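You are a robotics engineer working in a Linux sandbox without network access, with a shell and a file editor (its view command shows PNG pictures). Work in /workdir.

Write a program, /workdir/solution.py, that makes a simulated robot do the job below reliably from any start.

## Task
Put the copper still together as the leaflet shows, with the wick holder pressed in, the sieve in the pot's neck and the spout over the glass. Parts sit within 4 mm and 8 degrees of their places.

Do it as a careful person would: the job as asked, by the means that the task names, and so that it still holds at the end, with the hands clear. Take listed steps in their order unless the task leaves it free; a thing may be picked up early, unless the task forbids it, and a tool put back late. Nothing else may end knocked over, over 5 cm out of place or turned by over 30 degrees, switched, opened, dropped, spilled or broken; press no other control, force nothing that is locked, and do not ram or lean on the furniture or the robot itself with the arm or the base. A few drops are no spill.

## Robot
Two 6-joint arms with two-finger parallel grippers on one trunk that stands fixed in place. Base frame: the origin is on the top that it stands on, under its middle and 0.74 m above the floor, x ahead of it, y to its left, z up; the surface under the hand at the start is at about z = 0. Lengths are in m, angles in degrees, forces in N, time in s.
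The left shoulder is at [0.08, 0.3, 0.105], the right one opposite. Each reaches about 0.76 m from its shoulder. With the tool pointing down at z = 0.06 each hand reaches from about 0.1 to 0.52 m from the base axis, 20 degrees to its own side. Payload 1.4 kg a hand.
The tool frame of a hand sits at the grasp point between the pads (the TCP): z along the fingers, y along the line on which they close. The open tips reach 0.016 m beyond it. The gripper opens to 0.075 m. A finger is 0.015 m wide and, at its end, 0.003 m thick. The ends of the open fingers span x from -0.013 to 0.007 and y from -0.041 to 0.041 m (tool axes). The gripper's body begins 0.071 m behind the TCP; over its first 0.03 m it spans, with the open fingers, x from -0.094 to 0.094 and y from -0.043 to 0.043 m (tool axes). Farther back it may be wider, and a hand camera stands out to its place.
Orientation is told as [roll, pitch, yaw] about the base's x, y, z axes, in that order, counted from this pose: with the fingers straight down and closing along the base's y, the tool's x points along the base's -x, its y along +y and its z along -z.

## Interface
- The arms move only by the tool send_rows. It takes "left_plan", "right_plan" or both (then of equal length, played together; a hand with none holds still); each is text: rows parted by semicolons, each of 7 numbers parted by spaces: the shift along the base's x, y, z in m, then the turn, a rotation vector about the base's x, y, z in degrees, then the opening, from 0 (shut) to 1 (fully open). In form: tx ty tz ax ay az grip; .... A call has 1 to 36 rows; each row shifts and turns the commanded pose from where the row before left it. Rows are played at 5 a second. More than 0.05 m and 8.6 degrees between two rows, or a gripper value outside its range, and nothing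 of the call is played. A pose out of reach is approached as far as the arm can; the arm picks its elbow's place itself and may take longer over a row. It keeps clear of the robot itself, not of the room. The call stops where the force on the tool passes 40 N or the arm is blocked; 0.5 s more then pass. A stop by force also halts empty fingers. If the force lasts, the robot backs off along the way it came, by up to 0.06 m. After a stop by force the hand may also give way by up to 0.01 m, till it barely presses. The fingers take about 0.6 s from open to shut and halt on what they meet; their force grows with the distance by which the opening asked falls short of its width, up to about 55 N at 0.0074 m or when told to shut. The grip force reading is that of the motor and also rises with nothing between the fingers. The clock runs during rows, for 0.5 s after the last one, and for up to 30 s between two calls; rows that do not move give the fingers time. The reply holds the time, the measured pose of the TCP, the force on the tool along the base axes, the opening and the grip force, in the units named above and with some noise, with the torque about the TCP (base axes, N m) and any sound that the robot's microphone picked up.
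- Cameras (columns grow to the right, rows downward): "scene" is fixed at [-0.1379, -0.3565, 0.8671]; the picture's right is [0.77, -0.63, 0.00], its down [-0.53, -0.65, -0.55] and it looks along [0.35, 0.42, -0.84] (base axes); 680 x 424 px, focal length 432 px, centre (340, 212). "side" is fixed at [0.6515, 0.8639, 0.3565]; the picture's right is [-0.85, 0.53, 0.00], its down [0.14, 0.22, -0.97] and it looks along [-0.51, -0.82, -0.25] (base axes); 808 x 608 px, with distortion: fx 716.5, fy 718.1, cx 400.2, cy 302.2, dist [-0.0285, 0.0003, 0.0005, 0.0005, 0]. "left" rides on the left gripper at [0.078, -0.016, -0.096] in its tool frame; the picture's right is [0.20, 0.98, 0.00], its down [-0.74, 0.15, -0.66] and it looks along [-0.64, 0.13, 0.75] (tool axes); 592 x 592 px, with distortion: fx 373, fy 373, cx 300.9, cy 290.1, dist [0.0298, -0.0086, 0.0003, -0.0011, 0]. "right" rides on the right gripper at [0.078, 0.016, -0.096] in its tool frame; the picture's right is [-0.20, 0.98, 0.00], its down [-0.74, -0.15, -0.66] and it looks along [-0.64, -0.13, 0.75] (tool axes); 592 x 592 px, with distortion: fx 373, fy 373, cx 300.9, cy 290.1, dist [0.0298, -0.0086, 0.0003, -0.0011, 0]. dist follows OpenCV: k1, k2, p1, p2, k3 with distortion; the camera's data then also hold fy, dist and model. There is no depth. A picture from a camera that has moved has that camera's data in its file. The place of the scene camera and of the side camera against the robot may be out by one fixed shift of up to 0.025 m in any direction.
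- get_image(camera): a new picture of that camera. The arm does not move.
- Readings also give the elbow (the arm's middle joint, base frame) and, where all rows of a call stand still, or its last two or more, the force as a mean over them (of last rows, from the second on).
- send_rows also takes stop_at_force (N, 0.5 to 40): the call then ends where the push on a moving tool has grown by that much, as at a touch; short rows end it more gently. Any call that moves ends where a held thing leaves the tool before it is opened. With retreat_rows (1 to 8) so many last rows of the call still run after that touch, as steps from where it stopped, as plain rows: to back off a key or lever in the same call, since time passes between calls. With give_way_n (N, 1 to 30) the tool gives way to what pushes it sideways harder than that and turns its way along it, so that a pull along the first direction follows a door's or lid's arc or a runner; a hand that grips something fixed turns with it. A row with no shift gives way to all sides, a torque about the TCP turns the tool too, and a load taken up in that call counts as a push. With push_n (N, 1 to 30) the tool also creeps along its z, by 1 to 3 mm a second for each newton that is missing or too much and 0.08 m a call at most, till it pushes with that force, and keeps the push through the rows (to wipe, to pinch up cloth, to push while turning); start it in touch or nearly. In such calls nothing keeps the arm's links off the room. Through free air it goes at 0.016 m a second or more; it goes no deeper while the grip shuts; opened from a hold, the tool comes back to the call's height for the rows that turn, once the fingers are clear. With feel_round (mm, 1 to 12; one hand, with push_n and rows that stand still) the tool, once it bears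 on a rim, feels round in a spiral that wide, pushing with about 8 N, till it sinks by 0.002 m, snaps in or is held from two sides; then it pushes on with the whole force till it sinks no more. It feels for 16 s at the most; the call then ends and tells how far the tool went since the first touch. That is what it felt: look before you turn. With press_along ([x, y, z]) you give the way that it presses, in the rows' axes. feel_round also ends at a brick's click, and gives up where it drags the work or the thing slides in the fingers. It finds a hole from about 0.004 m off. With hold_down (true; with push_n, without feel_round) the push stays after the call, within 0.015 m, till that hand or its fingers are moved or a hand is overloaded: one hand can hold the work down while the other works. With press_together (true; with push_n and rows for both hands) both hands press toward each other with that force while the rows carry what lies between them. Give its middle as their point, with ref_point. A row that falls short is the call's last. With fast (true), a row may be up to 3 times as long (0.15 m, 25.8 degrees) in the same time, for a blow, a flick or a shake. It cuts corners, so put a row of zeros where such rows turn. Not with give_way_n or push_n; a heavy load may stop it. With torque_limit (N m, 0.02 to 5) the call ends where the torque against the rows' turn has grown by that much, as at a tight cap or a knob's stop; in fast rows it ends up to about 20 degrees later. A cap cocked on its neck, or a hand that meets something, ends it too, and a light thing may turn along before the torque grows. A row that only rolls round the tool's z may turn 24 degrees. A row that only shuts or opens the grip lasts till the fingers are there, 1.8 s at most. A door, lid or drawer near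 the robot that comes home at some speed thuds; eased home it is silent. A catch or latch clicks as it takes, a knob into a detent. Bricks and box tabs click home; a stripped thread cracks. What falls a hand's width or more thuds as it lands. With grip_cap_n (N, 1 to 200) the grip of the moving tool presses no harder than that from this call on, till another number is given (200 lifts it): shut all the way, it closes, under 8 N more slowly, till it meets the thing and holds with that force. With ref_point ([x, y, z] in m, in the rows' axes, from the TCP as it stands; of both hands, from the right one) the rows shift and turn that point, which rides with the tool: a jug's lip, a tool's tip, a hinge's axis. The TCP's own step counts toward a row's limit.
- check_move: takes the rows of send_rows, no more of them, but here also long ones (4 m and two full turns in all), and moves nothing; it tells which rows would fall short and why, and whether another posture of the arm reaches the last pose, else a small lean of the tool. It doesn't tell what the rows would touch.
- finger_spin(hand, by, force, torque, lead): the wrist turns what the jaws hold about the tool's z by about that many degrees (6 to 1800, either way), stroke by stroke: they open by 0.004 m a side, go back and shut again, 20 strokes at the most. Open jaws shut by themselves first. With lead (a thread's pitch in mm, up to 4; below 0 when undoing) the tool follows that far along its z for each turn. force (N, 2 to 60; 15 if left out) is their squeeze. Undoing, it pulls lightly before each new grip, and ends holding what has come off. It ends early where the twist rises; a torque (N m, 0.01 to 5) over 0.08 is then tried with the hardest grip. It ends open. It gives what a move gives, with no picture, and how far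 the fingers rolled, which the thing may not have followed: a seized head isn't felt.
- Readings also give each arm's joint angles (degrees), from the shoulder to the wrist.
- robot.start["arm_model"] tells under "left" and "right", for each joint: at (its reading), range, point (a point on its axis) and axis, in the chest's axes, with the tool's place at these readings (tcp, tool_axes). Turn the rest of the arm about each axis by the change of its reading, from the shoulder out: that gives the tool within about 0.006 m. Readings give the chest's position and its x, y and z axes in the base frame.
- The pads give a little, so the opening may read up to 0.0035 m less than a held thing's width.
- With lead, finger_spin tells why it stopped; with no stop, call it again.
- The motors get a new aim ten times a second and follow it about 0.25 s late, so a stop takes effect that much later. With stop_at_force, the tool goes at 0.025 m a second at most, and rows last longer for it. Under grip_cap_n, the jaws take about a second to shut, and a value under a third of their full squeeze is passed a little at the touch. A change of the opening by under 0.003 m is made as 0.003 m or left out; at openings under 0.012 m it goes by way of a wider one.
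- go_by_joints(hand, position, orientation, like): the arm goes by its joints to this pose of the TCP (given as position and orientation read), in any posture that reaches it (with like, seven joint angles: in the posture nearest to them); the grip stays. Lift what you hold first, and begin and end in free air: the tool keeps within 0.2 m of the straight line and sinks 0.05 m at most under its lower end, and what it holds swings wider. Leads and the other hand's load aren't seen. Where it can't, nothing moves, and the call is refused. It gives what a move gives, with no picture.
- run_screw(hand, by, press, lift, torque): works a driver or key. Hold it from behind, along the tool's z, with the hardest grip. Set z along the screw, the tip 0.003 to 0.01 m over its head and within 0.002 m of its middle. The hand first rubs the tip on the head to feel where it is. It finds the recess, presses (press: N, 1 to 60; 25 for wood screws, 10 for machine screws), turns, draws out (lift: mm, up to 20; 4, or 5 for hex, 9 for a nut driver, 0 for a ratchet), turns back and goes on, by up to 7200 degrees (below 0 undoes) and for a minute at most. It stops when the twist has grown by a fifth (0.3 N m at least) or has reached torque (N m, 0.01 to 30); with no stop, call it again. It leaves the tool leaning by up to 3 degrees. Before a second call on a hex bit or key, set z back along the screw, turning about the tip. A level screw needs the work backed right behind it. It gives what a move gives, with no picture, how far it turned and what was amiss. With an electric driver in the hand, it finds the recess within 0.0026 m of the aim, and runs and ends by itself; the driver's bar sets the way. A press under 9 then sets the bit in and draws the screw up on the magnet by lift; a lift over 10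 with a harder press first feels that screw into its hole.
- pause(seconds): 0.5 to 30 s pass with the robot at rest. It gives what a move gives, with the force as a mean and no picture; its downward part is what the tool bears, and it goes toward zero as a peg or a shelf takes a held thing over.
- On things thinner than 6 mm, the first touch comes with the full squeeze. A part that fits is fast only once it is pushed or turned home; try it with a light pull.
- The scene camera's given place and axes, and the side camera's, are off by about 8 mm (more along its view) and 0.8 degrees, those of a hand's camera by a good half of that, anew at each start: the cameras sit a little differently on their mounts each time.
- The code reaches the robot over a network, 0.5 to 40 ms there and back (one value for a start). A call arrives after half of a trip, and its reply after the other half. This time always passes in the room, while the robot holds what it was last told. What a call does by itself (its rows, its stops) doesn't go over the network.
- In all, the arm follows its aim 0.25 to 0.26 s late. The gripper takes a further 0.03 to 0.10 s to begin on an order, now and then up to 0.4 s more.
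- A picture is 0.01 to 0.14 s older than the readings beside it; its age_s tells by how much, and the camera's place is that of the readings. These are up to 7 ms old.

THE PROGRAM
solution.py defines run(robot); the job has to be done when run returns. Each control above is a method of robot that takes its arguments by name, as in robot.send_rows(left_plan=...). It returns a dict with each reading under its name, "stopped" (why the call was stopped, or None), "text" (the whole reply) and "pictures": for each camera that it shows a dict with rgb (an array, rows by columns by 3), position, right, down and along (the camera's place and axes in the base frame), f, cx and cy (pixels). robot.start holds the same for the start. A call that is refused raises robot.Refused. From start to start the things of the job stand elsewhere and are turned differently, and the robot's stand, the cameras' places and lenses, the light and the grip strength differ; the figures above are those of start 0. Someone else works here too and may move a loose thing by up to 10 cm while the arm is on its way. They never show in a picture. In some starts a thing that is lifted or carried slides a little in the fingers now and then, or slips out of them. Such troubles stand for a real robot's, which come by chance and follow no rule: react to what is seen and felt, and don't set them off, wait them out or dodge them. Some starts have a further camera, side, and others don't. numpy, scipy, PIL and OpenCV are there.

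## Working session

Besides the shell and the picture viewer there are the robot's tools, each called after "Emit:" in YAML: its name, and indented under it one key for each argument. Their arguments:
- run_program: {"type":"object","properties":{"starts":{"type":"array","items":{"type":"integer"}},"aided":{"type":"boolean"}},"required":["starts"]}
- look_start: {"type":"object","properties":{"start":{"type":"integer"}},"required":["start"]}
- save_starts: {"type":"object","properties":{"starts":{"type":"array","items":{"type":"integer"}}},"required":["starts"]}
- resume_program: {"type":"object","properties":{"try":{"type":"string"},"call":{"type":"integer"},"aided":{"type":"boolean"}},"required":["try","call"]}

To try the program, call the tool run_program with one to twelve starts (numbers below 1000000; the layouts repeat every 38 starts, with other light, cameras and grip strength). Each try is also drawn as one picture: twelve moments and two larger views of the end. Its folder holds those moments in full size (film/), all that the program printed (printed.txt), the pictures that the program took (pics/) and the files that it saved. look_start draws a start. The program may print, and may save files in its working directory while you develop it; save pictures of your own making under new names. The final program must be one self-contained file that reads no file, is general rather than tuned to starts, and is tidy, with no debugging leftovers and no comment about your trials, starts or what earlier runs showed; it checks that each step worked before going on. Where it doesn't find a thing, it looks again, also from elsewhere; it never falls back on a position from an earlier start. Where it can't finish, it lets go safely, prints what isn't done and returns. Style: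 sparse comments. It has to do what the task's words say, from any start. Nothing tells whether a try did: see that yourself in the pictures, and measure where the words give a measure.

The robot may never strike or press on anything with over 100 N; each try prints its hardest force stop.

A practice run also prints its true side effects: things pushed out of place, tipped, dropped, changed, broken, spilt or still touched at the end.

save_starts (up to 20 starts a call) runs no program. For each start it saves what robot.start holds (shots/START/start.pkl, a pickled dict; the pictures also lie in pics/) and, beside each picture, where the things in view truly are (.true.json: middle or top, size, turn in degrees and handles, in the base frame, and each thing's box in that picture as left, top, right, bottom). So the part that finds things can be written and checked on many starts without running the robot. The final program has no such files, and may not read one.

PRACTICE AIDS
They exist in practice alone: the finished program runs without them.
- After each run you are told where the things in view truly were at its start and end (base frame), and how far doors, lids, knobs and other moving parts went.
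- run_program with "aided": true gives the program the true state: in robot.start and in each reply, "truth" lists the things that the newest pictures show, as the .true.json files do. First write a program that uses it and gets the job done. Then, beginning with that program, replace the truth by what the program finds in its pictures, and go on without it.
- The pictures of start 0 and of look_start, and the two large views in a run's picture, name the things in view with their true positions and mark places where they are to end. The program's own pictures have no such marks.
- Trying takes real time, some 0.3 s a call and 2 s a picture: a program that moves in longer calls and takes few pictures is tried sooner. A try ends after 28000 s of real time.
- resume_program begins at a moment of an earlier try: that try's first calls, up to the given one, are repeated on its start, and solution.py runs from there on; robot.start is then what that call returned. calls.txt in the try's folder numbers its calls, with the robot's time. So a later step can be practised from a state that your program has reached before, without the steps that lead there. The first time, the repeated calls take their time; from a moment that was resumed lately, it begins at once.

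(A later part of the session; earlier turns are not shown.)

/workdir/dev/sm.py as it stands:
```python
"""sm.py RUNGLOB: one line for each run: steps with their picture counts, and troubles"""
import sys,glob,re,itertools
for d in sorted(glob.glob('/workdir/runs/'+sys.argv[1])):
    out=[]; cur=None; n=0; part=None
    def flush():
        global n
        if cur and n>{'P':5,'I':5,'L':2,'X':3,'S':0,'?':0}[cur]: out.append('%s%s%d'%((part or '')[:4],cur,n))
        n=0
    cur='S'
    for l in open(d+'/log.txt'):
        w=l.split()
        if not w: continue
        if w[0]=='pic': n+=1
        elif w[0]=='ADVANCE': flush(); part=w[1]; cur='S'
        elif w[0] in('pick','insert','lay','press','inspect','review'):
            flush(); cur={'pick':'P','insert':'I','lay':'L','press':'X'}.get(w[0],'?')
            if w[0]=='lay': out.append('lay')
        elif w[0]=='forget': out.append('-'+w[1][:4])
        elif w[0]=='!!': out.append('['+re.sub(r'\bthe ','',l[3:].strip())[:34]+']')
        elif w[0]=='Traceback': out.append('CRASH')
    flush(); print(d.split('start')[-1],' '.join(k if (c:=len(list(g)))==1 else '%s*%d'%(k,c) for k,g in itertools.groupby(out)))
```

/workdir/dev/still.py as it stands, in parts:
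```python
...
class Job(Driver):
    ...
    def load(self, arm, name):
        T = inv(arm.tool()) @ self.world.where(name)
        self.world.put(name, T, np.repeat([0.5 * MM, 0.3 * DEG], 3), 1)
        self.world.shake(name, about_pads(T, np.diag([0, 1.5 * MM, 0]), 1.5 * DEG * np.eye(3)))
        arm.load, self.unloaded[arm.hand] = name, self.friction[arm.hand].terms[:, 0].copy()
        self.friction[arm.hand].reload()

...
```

Emit:
run_program:
  starts: [214,215,216,217,218,219,220,221]
  aided: true

```text
start 214: the program ran to its end; ended at 1204 s after 706 calls; force stops 0; side effects: still column on the floor; picture: runs/028_start214/film.png
truly, at the start (base frame, m): spirit burner middle [0.135, -0.053, 0.015], turned -105.0 degrees; iron trivet middle [0.136, 0.053, 0.034], turned 96.0 degrees; copper pot middle [0.61, 0.167, 0.045], turned 164.0 degrees; herb sieve middle [0.399, 0.183, 0.019], turned -38.0 degrees; copper column middle [0.192, -0.199, 0.029], turned -27.0 degrees; copper onion dome middle [0.232, 0.274, 0.037], turned 12.0 degrees; small glass middle [0.392, -0.553, 0.02], turned -92.0 degrees; copper cooling pail middle [0.172, -0.423, 0.045], turned 171.0 degrees; copper coil middle [0.442, -0.254, 0.024], turned 174.0 degrees; swan neck pipe middle [0.47, -0.435, 0.077], turned -90.0 degrees; round thermometer middle [0.311, -0.51, 0.01], turned 130.0 degrees; wick holder middle [0.495, -0.265, 0.011], turned 47.0 degrees
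truly, at the end (base frame, m): spirit burner middle [0.331, -0.075, 0.035], turned -122.0 degrees; iron trivet middle [0.33, -0.075, 0.054], turned 30.0 degrees; copper pot middle [0.33, -0.074, 0.125], turned 119.0 degrees; herb sieve middle [0.329, -0.075, 0.169], turned -73.0 degrees; copper column middle [-0.86, -0.182, -0.716], turned -94.0 degrees; copper onion dome middle [-0.054, -0.064, 0.031], turned -99.0 degrees; small glass middle [0.33, -0.27, 0.04], turned -47.0 degrees; copper cooling pail middle [0.33, -0.219, 0.115], turned -89.0 degrees; copper coil middle [0.328, -0.208, 0.135], turned 111.0 degrees; swan neck pipe middle [0.224, 0.081, 0.01], turned -60.0 degrees; round thermometer middle [0.311, -0.51, 0.01], turned 130.0 degrees; wick holder middle [0.331, -0.075, 0.055], turned 138.0 degrees
t 1204 calls 706 pics 262 cpu 192 MB 237 todo ['column', 'dome', 'glass']

start 215: the program ran to its end; ended at 1098 s after 670 calls; force stops 0; side effects: none; picture: runs/028_start215/film.png
truly, at the start (base frame, m): spirit burner middle [0.453, -0.069, 0.015], turned 88.0 degrees; iron trivet middle [0.172, 0.162, 0.034], turned 17.0 degrees; copper pot middle [0.422, 0.199, 0.045], turned -117.0 degrees; herb sieve middle [0.413, 0.091, 0.019], turned 115.0 degrees; copper column middle [0.227, 0.047, 0.029], turned -79.0 degrees; copper onion dome middle [0.265, 0.396, 0.037], turned 95.0 degrees; small glass middle [0.145, -0.142, 0.02], turned 85.0 degrees; copper cooling pail middle [0.379, -0.443, 0.045], turned 67.0 degrees; copper coil middle [0.198, -0.434, 0.024], turned -118.0 degrees; swan neck pipe middle [0.47, -0.435, 0.077], turned -90.0 degrees; round thermometer middle [0.448, -0.169, 0.016], turned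 -166.0 degrees; wick holder middle [0.429, -0.562, 0.011], turned -56.0 degrees
truly, at the end (base frame, m): spirit burner middle [0.331, -0.075, 0.035], turned 13.0 degrees; iron trivet middle [0.33, -0.074, 0.054], turned 30.0 degrees; copper pot middle [0.33, -0.075, 0.125], turned -164.0 degrees; herb sieve middle [0.33, -0.076, 0.169], turned 98.0 degrees; copper column middle [0.33, -0.076, 0.187], turned -111.0 degrees; copper onion dome middle [0.329, -0.076, 0.24], turned -135.0 degrees; small glass middle [0.33, -0.271, 0.04], turned -62.0 degrees; copper cooling pail middle [0.329, -0.218, 0.115], turned -90.0 degrees; copper coil middle [0.329, -0.205, 0.135], turned 173.0 degrees; swan neck pipe middle [0.562, -0.167, 0.046], turned -100.0 degrees; round thermometer middle [0.448, -0.169, 0.016], turned -166.0 degrees; wick holder middle [0.331, -0.075, 0.055], turned -162.0 degrees
t 1098 calls 670 pics 231 cpu 159 MB 311 todo ['pipe', 'thermometer']

start 216: the program ran to its end; ended at 1508 s after 949 calls; force stops 0; side effects: none; picture: runs/028_start216/film.png
truly, at the start (base frame, m): spirit burner middle [0.439, 0.206, 0.015], turned 23.0 degrees; iron trivet middle [0.143, 0.045, 0.034], turned -96.0 degrees; copper pot middle [0.474, 0.314, 0.045], turned -167.0 degrees; herb sieve middle [0.29, 0.225, 0.019], turned -131.0 degrees; copper column middle [0.501, 0.098, 0.029], turned -5.0 degrees; copper onion dome middle [0.291, 0.349, 0.037], turned -16.0 degrees; small glass middle [0.531, -0.305, 0.02], turned 140.0 degrees; copper cooling pail middle [0.459, -0.035, 0.045], turned 88.0 degrees; copper coil middle [0.174, -0.014, 0.024], turned 147.0 degrees; swan neck pipe middle [0.47, -0.285, 0.077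], turned -90.0 degrees; round thermometer middle [0.23, -0.279, 0.01], turned -61.0 degrees; wick holder middle [0.425, -0.183, 0.011], turned -170.0 degrees; leaflet middle [0.649, 0.0, 0.133], turned -90.0 degrees
truly, at the end (base frame, m): spirit burner middle [0.33, 0.074, 0.035], turned 24.0 degrees; iron trivet middle [0.33, 0.075, 0.054], turned -90.0 degrees; copper pot middle [0.331, 0.076, 0.125], turned 150.0 degrees; herb sieve middle [0.332, 0.076, 0.169], turned 110.0 degrees; copper column middle [0.331, 0.075, 0.187], turned -107.0 degrees; copper onion dome middle [0.331, 0.076, 0.24], turned -31.0 degrees; small glass middle [0.33, -0.12, 0.04], turned -16.0 degrees; copper cooling pail middle [0.33, -0.069, 0.115], turned -90.0 degrees; copper coil middle [0.329, -0.055, 0.135], turned -176.0 degrees; swan neck pipe middle [0.33, 0.011, 0.251], turned -90.0 degrees; round thermometer middle [0.331, 0.076, 0.316], turned 175.0 degrees; wick holder middle [0.33, 0.074, 0.055], turned 106.0 degrees
t 1508 calls 949 pics 309 cpu 255 MB 188 todo []

start 217: the program ran to its end; ended at 688 s after 421 calls; force stops 0; side effects: none; picture: runs/028_start217/film.png
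truly, at the start (base frame, m): spirit burner middle [0.144, 0.077, 0.015], turned 101.0 degrees; iron trivet middle [0.199, 0.381, 0.034], turned 132.0 degrees; copper pot middle [0.44, 0.421, 0.045], turned 104.0 degrees; herb sieve middle [0.49, 0.117, 0.019], turned 66.0 degrees; copper column middle [0.204, 0.518, 0.029], turned 117.0 degrees; copper onion dome middle [0.297, 0.25, 0.037], turned 169.0 degrees; small glass middle [0.189, -0.01, 0.02], turned -66.0 degrees; copper cooling pail middle [0.346, -0.244, 0.045], turned -115.0 degrees; copper coil middle [0.478, -0.008, 0.024], turned -156.0 degrees; swan neck pipe middle [0.47, -0.235, 0.077], turned -90.0 degrees; round thermometer middle [0.148, -0.141, 0.016], turned -116.0 degrees; wick holder middle [0.361, -0.36, 0.011], turned -15.0 degrees; leaflet middle [0.649, 0.05, 0.133], turned -90.0 degrees
truly, at the end (base frame, m): spirit burner middle [0.331, 0.126, 0.035], turned -146.0 degrees; iron trivet middle [0.365, 0.268, 0.044], turned 25.0 degrees; copper pot middle [0.44, 0.421, 0.045], turned 104.0 degrees; herb sieve middle [0.49, 0.117, 0.019], turned 66.0 degrees; copper column middle [0.204, 0.518, 0.029], turned 117.0 degrees; copper onion dome middle [0.295, 0.246, 0.037], turned 165.0 degrees; small glass middle [0.189, -0.01, 0.02], turned -66.0 degrees; copper cooling pail middle [0.346, -0.244, 0.045], turned -115.0 degrees; copper coil middle [0.478, -0.008, 0.024], turned -156.0 degrees; swan neck pipe middle [0.47, -0.235, 0.077], turned -90.0 degrees; round thermometer middle [0.148, -0.141, 0.016], turned -116.0 degrees; wick holder middle [0.331, 0.126, 0.055], turned 176.0 degrees
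t 688 calls 421 pics 165 cpu 124 MB 183 todo ['trivet', 'pot', 'sieve']

start 218: the program ran to its end; ended at 716 s after 491 calls; force stops 0; side effects: none; picture: runs/028_start218/film.png
truly, at the start (base frame, m): spirit burner middle [0.494, 0.139, 0.015], turned 70.0 degrees; iron trivet middle [0.289, 0.287, 0.034], turned 75.0 degrees; copper pot middle [0.576, 0.264, 0.045], turned -83.0 degrees; herb sieve middle [0.102, 0.065, 0.019], turned -41.0 degrees; copper column middle [0.254, 0.41, 0.029], turned -70.0 degrees; copper onion dome middle [0.39, 0.151, 0.037], turned 47.0 degrees; small glass middle [0.34, -0.475, 0.02], turned -5.0 degrees; copper cooling pail middle [0.341, -0.3, 0.045], turned -81.0 degrees; copper coil middle [0.181, -0.491, 0.024], turned 158.0 degrees; swan neck pipe middle [0.47, -0.335, 0.077], turned -90.0 degrees; round thermometer middle [0.478, -0.137, 0.016], turned 89.0 degrees; wick holder middle [0.432, -0.275, 0.011], turned -94.0 degrees; leaflet middle [0.649, -0.05, 0.133], turned -90.0 degrees
truly, at the end (base frame, m): spirit burner middle [0.331, 0.024, 0.035], turned 56.0 degrees; iron trivet middle [0.33, 0.024, 0.054], turned 30.0 degrees; copper pot middle [0.33, 0.024, 0.125], turned -127.0 degrees; herb sieve middle [0.329, 0.025, 0.169], turned -11.0 degrees; copper column middle [0.329, 0.024, 0.187], turned -67.0 degrees; copper onion dome middle [0.33, 0.024, 0.24], turned 18.0 degrees; small glass middle [0.331, -0.17, 0.04], turned 129.0 degrees; copper cooling pail middle [0.33, -0.119, 0.115], turned -90.0 degrees; copper coil middle [0.33, -0.106, 0.135], turned 106.0 degrees; swan neck pipe middle [0.33, -0.04, 0.251], turned -90.0 degrees; round thermometer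 middle [0.33, 0.025, 0.316], turned 89.0 degrees; wick holder middle [0.331, 0.024, 0.055], turned 139.0 degrees
t 716 calls 491 pics 149 cpu 103 MB 185 todo []

start 219: the program ran to its end; ended at 725 s after 307 calls; force stops 0; side effects: still wick on the floor; picture: runs/028_start219/film.png
truly, at the start (base frame, m): spirit burner middle [0.412, 0.306, 0.015], turned 7.0 degrees; iron trivet middle [0.169, 0.174, 0.034], turned -115.0 degrees; copper pot middle [0.482, 0.19, 0.045], turned -172.0 degrees; herb sieve middle [0.169, -0.003, 0.019], turned -139.0 degrees; copper column middle [0.442, -0.221, 0.029], turned 165.0 degrees; copper onion dome middle [0.351, 0.113, 0.037], turned 13.0 degrees; small glass middle [0.216, -0.475, 0.02], turned 159.0 degrees; copper cooling pail middle [0.336, -0.432, 0.045], turned 109.0 degrees; copper coil middle [0.208, -0.305, 0.024], turned -96.0 degrees; swan neck pipe middle [0.47, -0.435, 0.077], turned -90.0 degrees; round thermometer middle [0.482, -0.308, 0.016], turned -93.0 degrees; wick holder middle [0.391, -0.326, 0.011], turned 30.0 degrees; leaflet middle [0.631, -0.17, 0.133], turned -91.0 degrees
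truly, at the end (base frame, m): spirit burner middle [0.33, -0.076, 0.035], turned -54.0 degrees; iron trivet middle [0.169, 0.174, 0.034], turned -115.0 degrees; copper pot middle [0.482, 0.19, 0.045], turned -172.0 degrees; herb sieve middle [0.169, -0.003, 0.019], turned -139.0 degrees; copper column middle [0.442, -0.221, 0.029], turned 165.0 degrees; copper onion dome middle [0.351, 0.113, 0.037], turned 13.0 degrees; small glass middle [0.216, -0.475, 0.02], turned 159.0 degrees; copper cooling pail middle [0.336, -0.432, 0.045], turned 109.0 degrees; copper coil middle [0.208, -0.305, 0.024], turned -96.0 degrees; swan neck pipe middle [0.47, -0.435, 0.077], turned -90.0 degrees; round thermometer middle [0.482, -0.308, 0.016], turned -93.0 degrees; leaflet middle [0.631, -0.17, 0.133], turned -91.0 degrees
t 725 calls 307 pics 133 cpu 288 MB 322 todo ['wick', 'trivet', 'pot']

start 220: the program ran to its end; ended at 775 s after 558 calls; force stops 0; side effects: none; picture: runs/028_start220/film.png
truly, at the start (base frame, m): spirit burner middle [0.248, 0.225, 0.015], turned 41.0 degrees; iron trivet middle [0.206, 0.066, 0.034], turned 163.0 degrees; copper pot middle [0.559, 0.399, 0.045], turned -1.0 degrees; herb sieve middle [0.335, 0.338, 0.019], turned -1.0 degrees; copper column middle [0.471, 0.006, 0.029], turned 12.0 degrees; copper onion dome middle [0.509, 0.526, 0.037], turned -107.0 degrees; small glass middle [0.092, -0.155, 0.02], turned 89.0 degrees; copper cooling pail middle [0.385, -0.192, 0.045], turned 116.0 degrees; copper coil middle [0.197, -0.119, 0.024], turned 31.0 degrees; swan neck pipe middle [0.47, -0.235, 0.077], turned -90.0 degrees; round thermometer middle [0.235, -0.031, 0.016], turned -67.0 degrees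; wick holder middle [0.438, 0.11, 0.011], turned -167.0 degrees; leaflet middle [0.648, 0.025, 0.133], turned -90.0 degrees
truly, at the end (base frame, m): spirit burner middle [0.33, 0.124, 0.035], turned 27.0 degrees; iron trivet middle [0.33, 0.125, 0.054], turned 150.0 degrees; copper pot middle [0.33, 0.124, 0.125], turned -46.0 degrees; herb sieve middle [0.33, 0.124, 0.169], turned -31.0 degrees; copper column middle [0.33, 0.125, 0.187], turned -114.0 degrees; copper onion dome middle [0.33, 0.125, 0.24], turned -170.0 degrees; small glass middle [0.092, -0.155, 0.02], turned 89.0 degrees; copper cooling pail middle [0.385, -0.192, 0.045], turned 116.0 degrees; copper coil middle [0.197, -0.119, 0.024], turned 31.0 degrees; swan neck pipe middle [0.47, -0.235, 0.077], turned -90.0 degrees; round thermometer middle [0.235, -0.031, 0.016], turned -67.0 degrees
t 775 calls 558 pics 179 cpu 119 MB 189 todo ['glass', 'pail', 'coil']

start 221: the program ran to its end; ended at 1703 s after 1002 calls; force stops 0; side effects: none; picture: runs/028_start221/film.png
truly, at the start (base frame, m): spirit burner middle [0.187, 0.042, 0.015], turned -100.0 degrees; iron trivet middle [0.191, 0.264, 0.034], turned 19.0 degrees; copper pot middle [0.517, 0.29, 0.045], turned 102.0 degrees; herb sieve middle [0.415, 0.167, 0.019], turned 57.0 degrees; copper column middle [0.403, 0.324, 0.029], turned -102.0 degrees; copper onion dome middle [0.39, 0.473, 0.037], turned 52.0 degrees; small glass middle [0.467, -0.117, 0.02], turned 55.0 degrees; copper cooling pail middle [0.352, -0.389, 0.045], turned -49.0 degrees; copper coil middle [0.141, -0.463, 0.024], turned 160.0 degrees; swan neck pipe middle [0.47, -0.335, 0.077], turned -90.0 degrees; round thermometer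 middle [0.411, -0.198, 0.016], turned 107.0 degrees; wick holder middle [0.315, -0.486, 0.011], turned 88.0 degrees; leaflet middle [0.624, -0.123, 0.133], turned -93.0 degrees
truly, at the end (base frame, m): spirit burner middle [0.331, 0.025, 0.035], turned 124.0 degrees; iron trivet middle [0.33, 0.025, 0.054], turned -90.0 degrees; copper pot middle [0.464, -0.028, 0.045], turned -56.0 degrees; herb sieve middle [0.215, 0.382, 0.019], turned 142.0 degrees; copper column middle [0.408, 0.335, 0.029], turned -119.0 degrees; copper onion dome middle [0.39, 0.473, 0.037], turned 52.0 degrees; small glass middle [0.166, -0.11, 0.02], turned 100.0 degrees; copper cooling pail middle [0.352, -0.389, 0.045], turned -49.0 degrees; copper coil middle [0.141, -0.463, 0.024], turned 160.0 degrees; swan neck pipe middle [0.47, -0.335, 0.077], turned -90.0 degrees; round thermometer middle [0.411, -0.198, 0.016], turned 107.0 degrees; wick holder middle [0.331, 0.025, 0.055], turned -147.0 degrees; leaflet middle [0.624, -0.123, 0.133], turned -93.0 degrees
t 1703 calls 1002 pics 413 cpu 381 MB 391 todo ['pot', 'sieve', 'column']
```

```bash
cd /workdir/dev; python3 sm.py '028*'; tail -2 ../tmp/h0.log; grep -h "HARNESS" ../runs/028*/log.txt
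```

```text
214 S9 lay -colu [column has slipped out of hand] coluS1 colu?4 -dome [dome has gone] pipe?12 -colu domeS50 [cannot find column] coluS85 lay -pipe [not in place: column, dome, glass,]
215 S11 -burn [harness let burner fall] burnS1 lay -dome [harness let dome fall] domeS3 dome?16 pail?1*2 lay*2 coilI6 -pipe [harness let pipe fall] pipeS82 [pipe lies elsewhere] [no way to bring pipe to its place]*13 [gave up on pipe] [not in place: pipe, thermometer]
216 S12 lay wickL3 -ther wickS1 -siev [harness let sieve fall] sievS34 -siev [sieve has gone] sievS3 [sieve is not held well] sievP6 [sieve is not held well] sievP6*2 -glas [harness let glass fall] glasS2 [glass lies elsewhere] glas?24 [fingers missed glass] glasS1 [glass lies elsewhere] glas?1 lay pail?2 lay*5 coil?1*2 pipe?12 pipe?1*2 -ther [harness let thermometer fall] therS1 lay ther?1*2 [still is put together] ther?1
217 S11 -burn [burner has slipped out of hand] burnS1 [wick lies elsewhere]*2 [wick does not go in] wick?23 lay -triv [harness let trivet fall] [cannot find trivet] [not in place: trivet, pot, sieve, ] trivS90
218 S11 lay*2 [left arm was stopped: out of reach]*2 -ther wickS1 pipe?8 pipe?1*2 pipe?4 ther?1*2 [still is put together] ther?1
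219 S11 lay [wick has slid in fingers] lay -wick [wick has slipped out of hand] wickS3 [wick is not held well] wickP6 [wick lies elsewhere] -wick [harness let wick fall] -ther [left arm was stopped: out of reach] [cannot find wick] [not in place: wick, trivet, pot, s] wickS89
220 S9 lay -pot [pot has slipped out of hand] potS1 -colu [harness let column fall] coluS1 [column lies elsewhere] [column does not go in] colu?23 lay [column does not go in] colu?23 lay -colu [column has slipped out of hand] coluS1 [column lies elsewhere] [column is not held well] coluP6 [column is not held well] coluP6*2 [right arm was stopped: out of reac]*15 [gave up on glass] [not in place: glass, pail, coil, p]
221 S7 wick?12 wick?1 -pot [harness let pot fall] -siev potS11 potS12 lay [fingers missed pot] potS13 [fingers missed pot] potS8 -pot [pot has gone] [right arm was stopped: out of reac] potS56 -pot [pot has gone] [right arm was stopped: out of reac] [left arm was stopped: out of reach]*2 potS45 [fingers missed pot] potS16 [fingers missed pot] potS24 [fingers missed pot] potS24 [fingers missed pot] potS25 -pot [pot has gone] potS17 [fingers missed pot] potS21 [fingers missed pot] -ther potS26 [fingers missed pot] potS25 [fingers missed pot] [gave up on pot] [not in place: pot, sieve, column, ]
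168728 0.5636
172687 0.5671
HARNESS burner tilt 64 at [ 467.8 -120.1   89.4]
HARNESS dome tilt 84 at [323.5 238.7  78.3]
HARNESS pipe tilt 10 at [ 523.3 -292.8  237.5]
HARNESS sieve tilt 87 at [313.4 241.1  85.7]
HARNESS glass tilt 69 at [ 415.3 -256.5   83.8]
HARNESS thermometer tilt 61 at [ 321.2 -206.7  247.8]
HARNESS trivet tilt 70 at [360.3 281.5  92.9]
HARNESS wick tilt 39 at [339.6 -17.8 133.5]
HARNESS column tilt 78 at [474.5  -0.9  82.2]
HARNESS pot tilt 7 at [438.8 118.8 176.5]
```

```bash
cd /workdir; grep -n -A75 'ADVANCE column' runs/028_start214/log.txt | cut -c1-210 | head -130
```

```text
109:ADVANCE column call 201 t 288 cpu 40
110-  plan column right w 48 gap 62 d 0 seat lean 30 30 0.2s
111-  pick column 
112-  pic 59 c204 r 0.4s pot:0.88/2709 colu:0.93/11038 wick:0.35/261 | pot[4.1 1.2 0.3]/0.1(0.0) colu[ 4.5  0.6 -0.6]/0.0(0.0)
113-  pic 60 c206 r 0.4s pot:0.88/3297 colu:0.94/16550 wick:0.44/387 | pot[4.1 1.2 0.2]/0.1(0.0) colu[ 4.5  0.6 -0.6]/0.0(0.0)
114-  pic 61 c209 r 0.6s pot:0.00/0 colu:0.93/24317 wick:0.46/229 | pot[4.2 1.2 0.2]/0.1(0.0) colu[ 4.5  0.6 -0.6]/0.0(0.0)
115-  pic 62 c216 r 0.5s pot:0.88/3534 colu:0.93/26308 wick:0.42/473 | pot[4.2 1.2 0.2]/0.1(0.0) colu[ 4.3  0.8 -0.1]/0.4(0.0)
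116:ADVANCE column call 216 t 308 cpu 42
117-  plan column right w 48 gap 62 d 0 seat lean None 30 0.1s
118-  insert column 
119-   STOP stopped in row 4 (right hand): the held thing left the tool; the commanded pose is now the measured one
120-  drop right
121-  forget column
122-!! the column has slipped out of the hand
123:ADVANCE column call 217 t 310 cpu 43
124-  pic 63 c219 r 0.8s pot:0.96/11475 wick:0.40/167 colu:0.92/10412 | pot[4.2 1.2 0.2]/0.1(0.0) colu[ 5.   0.8 -0.6]/0.0(0.0)
125-  plan column right w 48 gap 62 d 0 seat lean 30 30 0.2s
126-  pick column 
127-  pic 64 c222 r 0.8s pot:0.00/0 colu:0.93/11336 | pot[4.2 1.2 0.2]/0.1(0.0) colu[ 4.8  0.8 -0.6]/0.0(0.0)
128-  pic 65 c224 r 0.7s pot:0.00/0 coil:0.01/175 colu:0.94/16404 | pot[4.2 1.2 0.2]/0.1(0.0) colu[ 4.8  0.8 -0.6]/0.0(0.0)
129-  pic 66 c227 r 0.4s leaf:0.34/2788 pot:0.00/0 coil:0.29/972 glas:0.02/185 colu:0.92/24290 | pot[4.2 1.2 0.2]/0.1(0.0) colu[ 4.7  0.8 -0.6]/0.0(0.0)
130-  pic 67 c231 r 0.5s pot:0.00/0 coil:0.01/542 colu:0.93/25564 | pot[4.2 1.2 0.2]/0.1(0.0) colu[ 4.5  0.4 -0.1]/0.1(0.0)
131:ADVANCE column call 231 t 330 cpu 46
132-  plan column right w 48 gap 62 d 0 seat lean None 30 0.1s
133-  insert column 
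134-  pic 68 c233 r 0.4s pot:0.94/27453 colu:0.93/25765 | pot[4.2 1.4 0.2]/0.0(0.0) colu[4.1 1.2 0. ]/0.1(0.0)
135-  pic 69 c235 r 0.4s boar:0.46/279 pot:0.92/31603 siev:0.48/1366 colu:0.91/25466 | pot[4.2 1.4 0.2]/0.0(0.0) colu[ 3.9  0.9 -0.1]/0.5(1.0)
136-  pic 70 c243 r 0.4s pot:0.90/33730 siev:0.23/1112 coil:0.22/451 colu:0.93/25650 | pot[4.2 1.4 0.2]/0.0(0.0) colu[4.2 1.3 0.3]/1.3(1.0)
137-  pic 71 c245 r 0.4s pot:0.92/31324 colu:0.91/25176 | pot[4.2 1.4 0.2]/0.1(0.0) colu[4.2 0.2 0.4]/0.4(0.0)
138-  inspect column
139-  pic 72 c247 l 0.7s pot:0.86/15500 siev:0.08/327 pipe:0.40/448 colu:0.71/4556 | pot[4.1 1.3 0.2]/0.0(0.0) colu[4.4 0.3 0.4]/0.4(0.0)
140-  pic 73 c253 r 0.4s pot:0.96/37008 colu:0.93/24560 | pot[4.2 1.3 0.2]/0.0(0.0) colu[ 3.5  1.1 -0.2]/0.4(1.0)
141-  pic 74 c254 l 0.8s pot:0.89/15089 pipe:0.46/408 colu:0.70/4223 | pot[4.2 1.3 0.2]/0.1(0.0) colu[ 3.5  1.1 -0.3]/0.4(1.0)
142-  release right 
143-  pic 75 c258 r 0.5s boar:0.49/1279 pot:0.95/24822 coil:0.36/1622 colu:0.92/15313 | pot[4.1 1.3 0.2]/0.1(0.0) colu[ 3.3  1.5 -0.3]/0.2(0.0)
144:ADVANCE column call 258 t 364 cpu 50
145-ADVANCE dome call 258 t 364 cpu 50
146-  plan dome right w 19 gap 33 d 4 seat lean 60 60 0.1s
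147-  pick dome 
148-  pic 76 c261 r 0.2s dome:0.92/11741 | colu[ 3.1  1.3 -0.1]/0.1(0.0) dome[2.1 1.6 0. ]/0.0(0.0)
149-  pic 77 c263 r 0.2s dome:0.92/21177 | colu[ 3.1  1.3 -0.1]/0.1(0.0) dome[2.3 1.3 0. ]/0.0(0.0)
150-  pic 78 c266 r 0.3s dome:0.83/31334 | colu[ 3.1  1.3 -0.1]/0.1(0.0) dome[2.4 1.2 0. ]/0.0(0.0)
151-  pic 79 c272 r 0.3s dome:0.84/36513 | colu[ 3.1  1.3 -0.1]/0.1(0.0) dome[3.  0.7 2.3]/2.0(3.0)
152-ADVANCE dome call 272 t 385 cpu 52
153-  plan dome right w 19 gap 33 d 0 seat lean None 60 0.1s
154-  insert dome 
155-  pic 80 c274 r 0.3s dome:0.89/36279 colu:0.49/1665 | colu[ 3.   1.3 -0.1]/0.0(0.0) dome[ 3.4  0.7 -0.4]/0.8(0.0)
156-  pic 81 c276 r 0.3s dome:0.92/36540 colu:0.63/4550 | colu[ 3.   1.4 -0.1]/0.1(0.0) dome[ 2.8  1.6 -0.5]/0.4(0.0)
157-  pic 82 c280 r 0.3s dome:0.91/33742 colu:0.67/8891 | colu[ 3.   1.4 -0.1]/0.1(0.0) dome[3.  1.4 0.7]/0.3(0.0)
158-  release right 
159-  pic 83 c284 r 0.4s dome:0.88/19154 colu:0.75/5758 | colu[ 3.   1.4 -0.2]/0.1(0.0) dome[2.8 1.5 0.1]/0.5(0.0)
160-ADVANCE dome call 284 t 402 cpu 53
161-ADVANCE glass call 284 t 402 cpu 53
162-  plan glass right w 40 gap 54 d 0 seat lean 0 0 0.1s
163-  pick glass 
164-  pic 84 c286 r 0.4s boar:0.89/14456 glas:0.85/7726 | glas[5.2 0.3 0. ]/0.0(0.0)
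165-  pic 85 c288 r 0.4s boar:0.85/12507 glas:0.85/9753 | glas[5.2 0.3 0. ]/0.0(0.0)
166-  pic 86 c291 r 0.4s boar:0.80/11593 glas:0.87/15384 | glas[5.2 0.4 0. ]/0.0(0.0)
167-  pic 87 c295 r 0.4s boar:0.85/13284 glas:0.90/16631 | glas[ 5.2  0.1 -0.1]/0.3(1.0)
168-ADVANCE glass call 295 t 419 cpu 55
169-  plan glass right w 40 gap 54 d 0 seat lean None 0 0.1s
170-  insert glass 
171-  pic 88 c297 r 0.4s boar:0.90/117294 glas:0.82/14013 | glas[ 4.2  0.  -1.1]/0.4(0.0)
172-  pic 89 c299 r 0.3s boar:0.87/129977 glas:0.80/11642 | glas[ 4.8  0.5 -0.8]/0.4(0.0)
173-  pic 90 c306 r 0.4s boar:0.78/145358 glas:0.78/8413 | glas[ 4.3  0.6 -0.7]/0.2(0.0)
174-  release right 
175-  pic 91 c309 r 0.4s boar:0.89/98841 glas:0.81/7518 | glas[ 4.3  0.6 -1. ]/0.4(0.0)
176-ADVANCE glass call 309 t 436 cpu 57
177-ADVANCE pail call 309 t 436 cpu 57
178-  plan pail right w 4 gap 24 d 7 seat lean 22 22 0.2s
179-  pick pail 
180-  pic 92 c311 r 0.4s boar:0.87/16332 pail:0.96/30360 | pail[ 6.2 -0.  -0.2]/0.1(0.0)
181-  pic 93 c313 r 0.4s boar:0.90/16567 pail:0.96/36460 | pail[ 6.2 -0.  -0.2]/0.1(0.0)
182-  pic 94 c316 r 0.3s boar:0.00/0 pail:0.95/54503 | pail[ 6.2 -0.1 -0.2]/0.1(0.0)
183-  pic 95 c321 r 0.3s boar:0.00/0 pail:0.95/58268 | pail[ 5.4 -0.5 -0.9]/1.5(1.0)
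184-ADVANCE pail call 321 t 451 cpu 58
185-  plan pail right w 6 gap 24 d 0 seat lean None 23 0.0s
186-  insert pail 
187-  pic 96 c323 r 0.7s boar:0.76/24457 pail:0.93/59903 | pail[ 4.1  1.  -0.3]/0.5(1.0)
188-  pic 97 c325 r 0.6s boar:0.83/25271 pail:0.95/59190 | pail[ 4.5  0.8 -0. ]/0.3(0.0)
189-  pic 98 c331 r 0.7s boar:0.79/30934 pail:0.94/59271 | pail[4.1 1.3 0.2]/0.3(0.0)
190-  release right 
191-  pic 99 c335 r 0.6s boar:0.79/25481 pail:0.94/36497 | pail[3.9 0.6 0.3]/0.1(0.0)
192-ADVANCE pail call 335 t 472 cpu 61
193-ADVANCE coil call 335 t 472 cpu 61
194-  plan coil right w 18 gap 32 d 10 seat lean 11 82 0.2s
195-  pick coil 
196-  pic 100 c337 r 0.5s coil:0.83/18562 pail:0.02/1760 | pail[ 4.2  0.8 -0.1]/0.1(0.0) coil[4.6 1.2 0.3]/90.0(90.0)
197-  pic 101 c341 r 0.4s coil:0.79/29196 pail:0.00/0 | pail[ 4.2  0.8 -0.1]/0.1(0.0) coil[4.5 1.2 0.3]/90.0(90.0)
198-  pic 102 c345 r 0.5s coil:0.81/30423 pail:0.00/0 | pail[ 4.2  0.8 -0.1]/0.1(0.0) coil[4.7 1.  0. ]/90.5(90.0)
199-ADVANCE coil call 345 t 487 cpu 63
200-  plan coil right w 20 gap 34 d 0 seat lean None 83 0.0s
201-  insert coil 
202-  pic 103 c348 r 0.3s coil:0.76/31050 pail:0.00/0 | pail[ 4.2  0.8 -0.1]/0.1(0.0) coil[3.6 2.2 0.2]/0.7(1.0)
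203-  pic 104 c355 r 0.3s coil:0.77/30741 pail:0.00/0 | pail[ 4.2  0.8 -0.1]/0.1(0.0) coil[3.3 1.8 0.1]/0.3(0.0)
204-  pic 105 c357 r 0.4s coil:0.77/17973 pail:0.89/30557 | pail[ 4.1  0.7 -0.1]/0.1(0.0) coil[4.4 0.6 0.8]/0.2(0.0)
205-  pic 106 c361 r 0.4s coil:0.66/10274 pail:0.88/50951 | pail[ 4.1  0.8 -0.1]/0.1(0.0) coil[3.5 1.5 0.1]/0.8(1.0)
206-  release right 
207-  pic 107 c366 r 0.4s coil:0.75/2375 pail:0.90/38519 | pail[ 4.1  0.7 -0.1]/0.1(0.0) coil[6.  1.2 0.7]/1.8(0.0)
208-ADVANCE coil call 366 t 520 cpu 66
209-ADVANCE pipe call 366 t 520 cpu 66
210-  plan pipe right w 10 gap 24 d 2 seat lean 73 73 0.2s
211-  pick pipe 
212-  pic 108 c368 r 0.3s pipe:0.80/7563 dome:0.00/0 | dome[3.2 1.3 0.3]/0.0(0.0) pipe[ 5.7  0.8 -0.4]/0.3(0.0)
213-  pic 109 c370 r 0.3s pot:0.06/412 pipe:0.81/9243 dome:0.00/0 | dome[3.2 1.3 0.3]/0.0(0.0) pipe[ 5.7  0.8 -0.4]/0.3(0.0)
214-  pic 110 c373 r 0.3s pot:0.39/900 pail:0.14/179 pipe:0.79/12316 dome:0.00/0 | dome[3.2 1.3 0.3]/0.0(0.0) pipe[ 5.7  0.8 -0.4]/0.3(0.0)
215-  pic 111 c381 r 0.3s pot:0.26/943 pipe:0.80/12690 dome:0.00/0 | dome[3.2 1.3 0.3]/0.0(0.0) pipe[ 3.8 -1.6 -0.1]/0.9(1.0)
216-ADVANCE pipe call 381 t 541 cpu 68
217-  plan pipe right w 12 gap 26 d 0 seat lean None 70 0.0s
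218-  insert pipe 
219-  pic 112 c383 r 0.4s pipe:0.82/13289 dome:0.87/13769 | dome[3.2 1.3 0.3]/0.1(0.0) pipe[ 2.9  0.1 -0.2]/5.5(5.0)
--
290:ADVANCE column call 524 t 785 cpu 117
291-  pic 176 c526 l 0.3s  | pot[4.  0.4 0.1]/0.0(0.0)
292-  pic 177 c528 l 0.5s pot:0.87/9160 siev:0.09/249 coil:0.03/509 pail:0.08/383 pipe:0.14/289 | pot[3.9 0.3 0.1]/0.0(0.0)
293-  pic 178 c530 l 0.4s pot:0.91/9769 siev:0.10/125 pail:0.27/824 | pot[4.  0.3 0.1]/0.0(0.0)
294-  pic 179 c532 l 1.1s pot:0.89/9143 coil:0.15/608 glas:0.18/171 pipe:0.35/442 wick:0.19/224 | pot[3.9 0.3 0.1]/0.0(0.0)
295-  pic 180 c534 l 1.5s pot:0.92/13333 coil:0.33/912 glas:0.27/341 pipe:0.36/494 wick:0.39/221 | pot[3.9 0.2 0.1]/0.0(0.0)
296-  pic 181 c536 l 0.2s  | pot[3.9 0.2 0.1]/0.0(0.0)
297-  pic 182 c538 l 1.3s pot:0.88/12816 pail:0.40/1746 | pot[3.9 0.2 0.1]/0.0(0.0)
298-  pic 183 c540 l 1.6s pot:0.91/13549 siev:0.26/531 coil:0.38/1195 glas:0.02/238 ther:0.16/205 | pot[3.9 0.2 0.1]/0.0(0.0)
299-  pic 184 c542 l 1.2s pot:0.80/8920 siev:0.06/100 coil:0.16/454 pail:0.44/3252 wick:0.12/102 | pot[3.9 0.2 0.1]/0.0(0.0)
300-  pic 185 c544 l 1.0s pot:0.80/10347 siev:0.21/290 coil:0.00/543 pail:0.19/1882 wick:0.38/174 | pot[3.9 0.2 0.1]/0.0(0.0)
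301-  pic 186 c546 l 1.0s pot:0.80/13475 coil:0.01/969 pail:0.24/3629 wick:0.14/130 | pot[3.8 0.2 0.1]/0.0(0.0)
302-  pic 187 c548 l 0.7s pot:0.83/3560 coil:0.06/805 wick:0.19/164 | pot[3.8 0.2 0.1]/0.0(0.0)
303-  pic 188 c550 l 0.3s pot:0.00/0 | pot[3.8 0.2 0.1]/0.0(0.0)
304-  pic 189 c552 l 1.2s  | pot[3.8 0.2 0.1]/0.0(0.0)
305-  pic 190 c554 l 1.2s pot:0.87/16180 siev:0.36/800 coil:0.21/872 triv:0.47/1525 ther:0.13/246 | pot[3.9 0.1 0.1]/0.0(0.0)
306-  pic 191 c556 l 1.4s pot:0.85/11357 siev:0.02/353 coil:0.33/1066 glas:0.16/306 pipe:0.22/1363 ther:0.44/255 | pot[3.9 0.2 0.1]/0.0(0.0)
307-  pic 192 c558 l 0.3s pot:0.88/10519 siev:0.24/374 coil:0.04/413 pail:0.11/741 wick:0.48/437 dome:0.00/258 | pot[3.9 0.2 0.1]/0.0(0.0)
```

View /workdir/runs/028_start214/film.png

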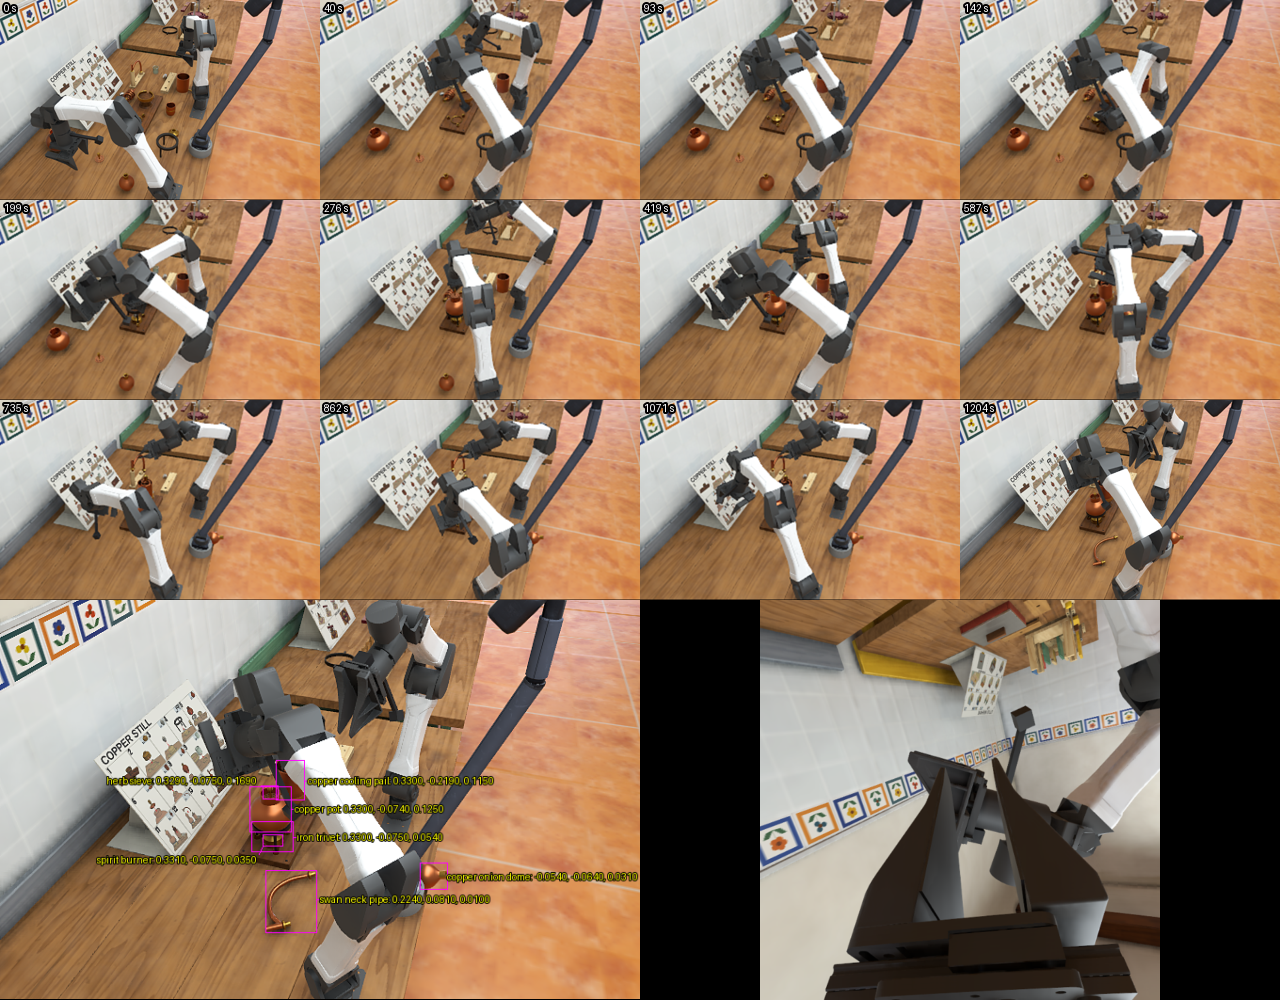

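```bash
cd /workdir; sed -n 216,240p runs/028_start214/log.txt | cut -c1-210; cd dev; python3 - <<'EOF'
import pickle
for k in range(112,126):
    l=pickle.load(open('../runs/028_start214/looks/%03d.pkl'%k,'rb')); print(k,[(t['name'].split()[-1],t['centre'],t['tilt'],t['yaw']) for t in l['truth'] if any(x in t['name'] for x in('pipe','dome','column','coil'))])
EOF
grep -n '^38[0-9]\|^39[0-9]\|^40[0-9]' ../runs/028_start214/calls.txt | cut -c1-200 | head -30
```

```text
ADVANCE pipe call 381 t 541 cpu 68
  plan pipe right w 12 gap 26 d 0 seat lean None 70 0.0s
  insert pipe 
  pic 112 c383 r 0.4s pipe:0.82/13289 dome:0.87/13769 | dome[3.2 1.3 0.3]/0.1(0.0) pipe[ 2.9  0.1 -0.2]/5.5(5.0)
  pic 113 c385 r 0.4s pipe:0.82/13432 dome:0.85/12465 | dome[3.2 1.3 0.2]/0.1(0.0) pipe[ 3.2  0.5 -0.6]/0.5(0.0)
  inspect pipe
  pic 114 c387 l 0.4s coil:0.26/916 triv:0.19/663 pail:0.10/907 pipe:0.41/2987 dome:0.41/5584 colu:0.39/1300 | dome[3.2 1.3 0.2]/0.1(0.0) pipe[ 3.2 -0.5 -0.1]/0.5(0.0)
  pic 115 c394 r 0.3s pipe:0.80/13660 dome:0.88/11536 | dome[3.2 0.3 0.3]/0.1(0.0) pipe[ 2.6 -0.5 -0.6]/0.5(1.0)
  pic 116 c395 l 0.3s coil:0.22/782 triv:0.20/515 pail:0.16/1253 pipe:0.25/3074 dome:0.40/5424 colu:0.45/1201 | dome[3.2 0.3 0.3]/0.1(0.0) pipe[ 2.6 -0.5 -0.6]/0.5(1.0)
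  pic 117 c397 r 0.3s pipe:0.79/13942 dome:0.90/12116 | dome[3.2 0.3 0.3]/0.1(0.0) pipe[ 2.5 -0.9 -0.2]/0.1(1.0)
  pic 118 c398 l 0.4s coil:0.20/793 triv:0.21/527 pail:0.11/1387 pipe:0.28/3394 dome:0.49/5252 colu:0.44/1191 | dome[3.2 0.3 0.3]/0.1(0.0) pipe[ 2.5 -0.9 -0.2]/0.1(1.0)
  pic 119 c407 r 0.4s pipe:0.81/13243 dome:0.88/11835 | dome[3.2 0.3 0.3]/0.1(0.0) pipe[ 2.1 -0.2 -0.8]/0.7(1.0)
  pic 120 c408 l 0.4s coil:0.23/870 triv:0.22/440 pail:0.11/1308 pipe:0.40/2744 dome:0.33/4792 colu:0.38/1206 | dome[3.3 0.3 0.3]/0.1(0.0) pipe[ 2.1 -0.3 -0.8]/0.7(1.0)
  pic 121 c410 r 0.4s pipe:0.78/14042 dome:0.90/11944 | dome[3.3 0.3 0.3]/0.1(0.0) pipe[ 2.6  0.1 -0.5]/0.2(1.0)
  pic 122 c411 l 0.4s coil:0.25/947 triv:0.21/666 pail:0.10/976 pipe:0.31/3007 dome:0.45/5046 colu:0.43/1259 | dome[3.3 0.3 0.3]/0.1(0.0) pipe[ 2.6  0.1 -0.5]/0.2(1.0)
   SOUND ['heard: thud, thud']
  pic 123 c420 r 0.4s pipe:0.70/14092 dome:0.00/12301 colu:0.02/8990 | dome[227.3  73.3 192.3]/0.1(41.0) pipe[ 3.6  1.2 -1. ]/8.3(8.0)
  pic 124 c421 l 0.4s coil:0.16/455 triv:0.07/305 pail:0.17/1210 pipe:0.53/3403 dome:0.01/5304 colu:0.05/1513 | dome[313.3  61.3 208.3]/0.1(70.0) pipe[ 3.1  0.6 -0.7]/8.3(8.0)
  forget dome
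  pic 125 c423 r 0.4s pipe:0.82/12364 dome:0.00/12265 colu:0.02/6437 | pipe[ 3.7  0.3 -0.4]/0.1(1.0)
   SOUND ['heard: thud, thud, thud, thud']
!! the dome has gone
ADVANCE dome call 424 t 592 cpu 74
  pic 126 c426 l 0.4s pail:0.12/607 wick:0.25/254 colu:0.01/1798 | colu[1194.4  107.3  902.9]/0.1(90.0)
  pic 127 c428 l 0.9s coil:0.19/450 pail:0.17/1336 pipe:0.13/257 wick:0.43/240 colu:0.02/1069 | colu[1194.3  107.3  902.9]/0.1(90.0)
112 [('column', [0.331, -0.076, 0.187], 0, 38.0), ('dome', [0.331, -0.076, 0.24], 0, -36.0), ('coil', [0.331, -0.205, 0.135], 0, 115.0), ('pipe', [0.326, -0.14, 0.289], 5, -92.0)]
113 [('column', [0.331, -0.076, 0.187], 0, 38.0), ('dome', [0.331, -0.076, 0.24], 0, -36.0), ('coil', [0.331, -0.205, 0.135], 0, 115.0), ('pipe', [0.331, -0.14, 0.266], 0, -91.0)]
114 [('column', [0.331, -0.076, 0.187], 0, 38.0), ('dome', [0.331, -0.076, 0.24], 0, -36.0), ('coil', [0.331, -0.205, 0.135], 0, 115.0), ('pipe', [0.331, -0.139, 0.265], 0, -91.0)]
115 [('column', [0.331, -0.076, 0.187], 0, 38.0), ('dome', [0.331, -0.075, 0.24], 0, -36.0), ('coil', [0.331, -0.205, 0.135], 0, 115.0), ('pipe', [0.33, -0.14, 0.26], 1, -91.0)]
116 [('column', [0.331, -0.076, 0.187], 0, 38.0), ('dome', [0.331, -0.075, 0.24], 0, -36.0), ('coil', [0.331, -0.205, 0.135], 0, 115.0), ('pipe', [0.33, -0.14, 0.26], 1, -91.0)]
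117 [('column', [0.331, -0.076, 0.187], 0, 38.0), ('dome', [0.331, -0.075, 0.24], 0, -36.0), ('coil', [0.331, -0.205, 0.135], 0, 115.0), ('pipe', [0.331, -0.139, 0.266], 1, -90.0)]
118 [('column', [0.331, -0.076, 0.187], 0, 38.0), ('dome', [0.331, -0.075, 0.24], 0, -36.0), ('coil', [0.331, -0.205, 0.135], 0, 115.0), ('pipe', [0.331, -0.139, 0.266], 1, -90.0)]
119 [('column', [0.331, -0.076, 0.187], 0, 38.0), ('dome', [0.331, -0.075, 0.24], 0, -36.0), ('coil', [0.331, -0.205, 0.135], 0, 115.0), ('pipe', [0.332, -0.139, 0.261], 1, -91.0)]
120 [('column', [0.331, -0.076, 0.187], 0, 38.0), ('dome', [0.331, -0.075, 0.24], 0, -36.0), ('coil', [0.331, -0.205, 0.135], 0, 115.0), ('pipe', [0.332, -0.139, 0.261], 1, -91.0)]
121 [('column', [0.331, -0.076, 0.187], 0, 38.0), ('dome', [0.331, -0.075, 0.24], 0, -36.0), ('coil', [0.331, -0.205, 0.135], 0, 115.0), ('pipe', [0.332, -0.139, 0.265], 1, -91.0)]
122 [('column', [0.331, -0.076, 0.187], 0, 38.0), ('dome', [0.331, -0.075, 0.24], 0, -36.0), ('coil', [0.331, -0.205, 0.135], 0, 115.0), ('pipe', [0.332, -0.139, 0.265], 1, -91.0)]
123 [('column', [0.168, -0.128, 0.047], 63, -96.0), ('dome', [0.107, -0.148, 0.048], 41, -72.0), ('coil', [0.33, -0.206, 0.135], 1, 112.0), ('pipe', [0.33, -0.136, 0.265], 8, -82.0)]
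124 [('column', [0.131, -0.266, 0.024], 90, -92.0), ('dome', [0.021, -0.136, 0.032], 70, 139.0), ('coil', [0.33, -0.206, 0.135], 0, 112.0), ('pipe', [0.33, -0.136, 0.265], 8, -82.0)]
125 [('column', [0.082, -0.754, 0.024], 90, 83.0), ('dome', [-0.054, -0.065, 0.031], 70, -98.0), ('coil', [0.328, -0.208, 0.135], 4, 111.0), ('pipe', [0.331, -0.139, 0.266], 1, -90.0)]
380:380 541.2 s send_rows
381:381 541.2 s get_image
382:382 547.4 s send_rows
383:383 547.4 s get_image
384:384 549.7 s send_rows
385:385 549.7 s get_image
386:386 556.2 s send_rows
387:387 556.3 s get_image
388:388 557.8 s send_rows
389:389 558.7 s send_rows
390:390 559.6 s send_rows
391:391 560.6 s send_rows
392:392 561.5 s send_rows
393:393 563.4 s send_rows
394:394 563.5 s get_image
395:395 563.8 s get_image
396:396 565.3 s send_rows
397:397 565.3 s get_image
398:398 565.7 s get_image
399:399 567.0 s send_rows
400:400 567.9 s send_rows
401:401 568.9 s send_rows
402:402 569.8 s send_rows
403:403 570.7 s send_rows
404:404 571.7 s send_rows
405:405 572.6 s send_rows
406:406 574.5 s send_rows
407:407 574.5 s get_image
408:408 574.9 s get_image
409:409 576.4 s send_rows
```

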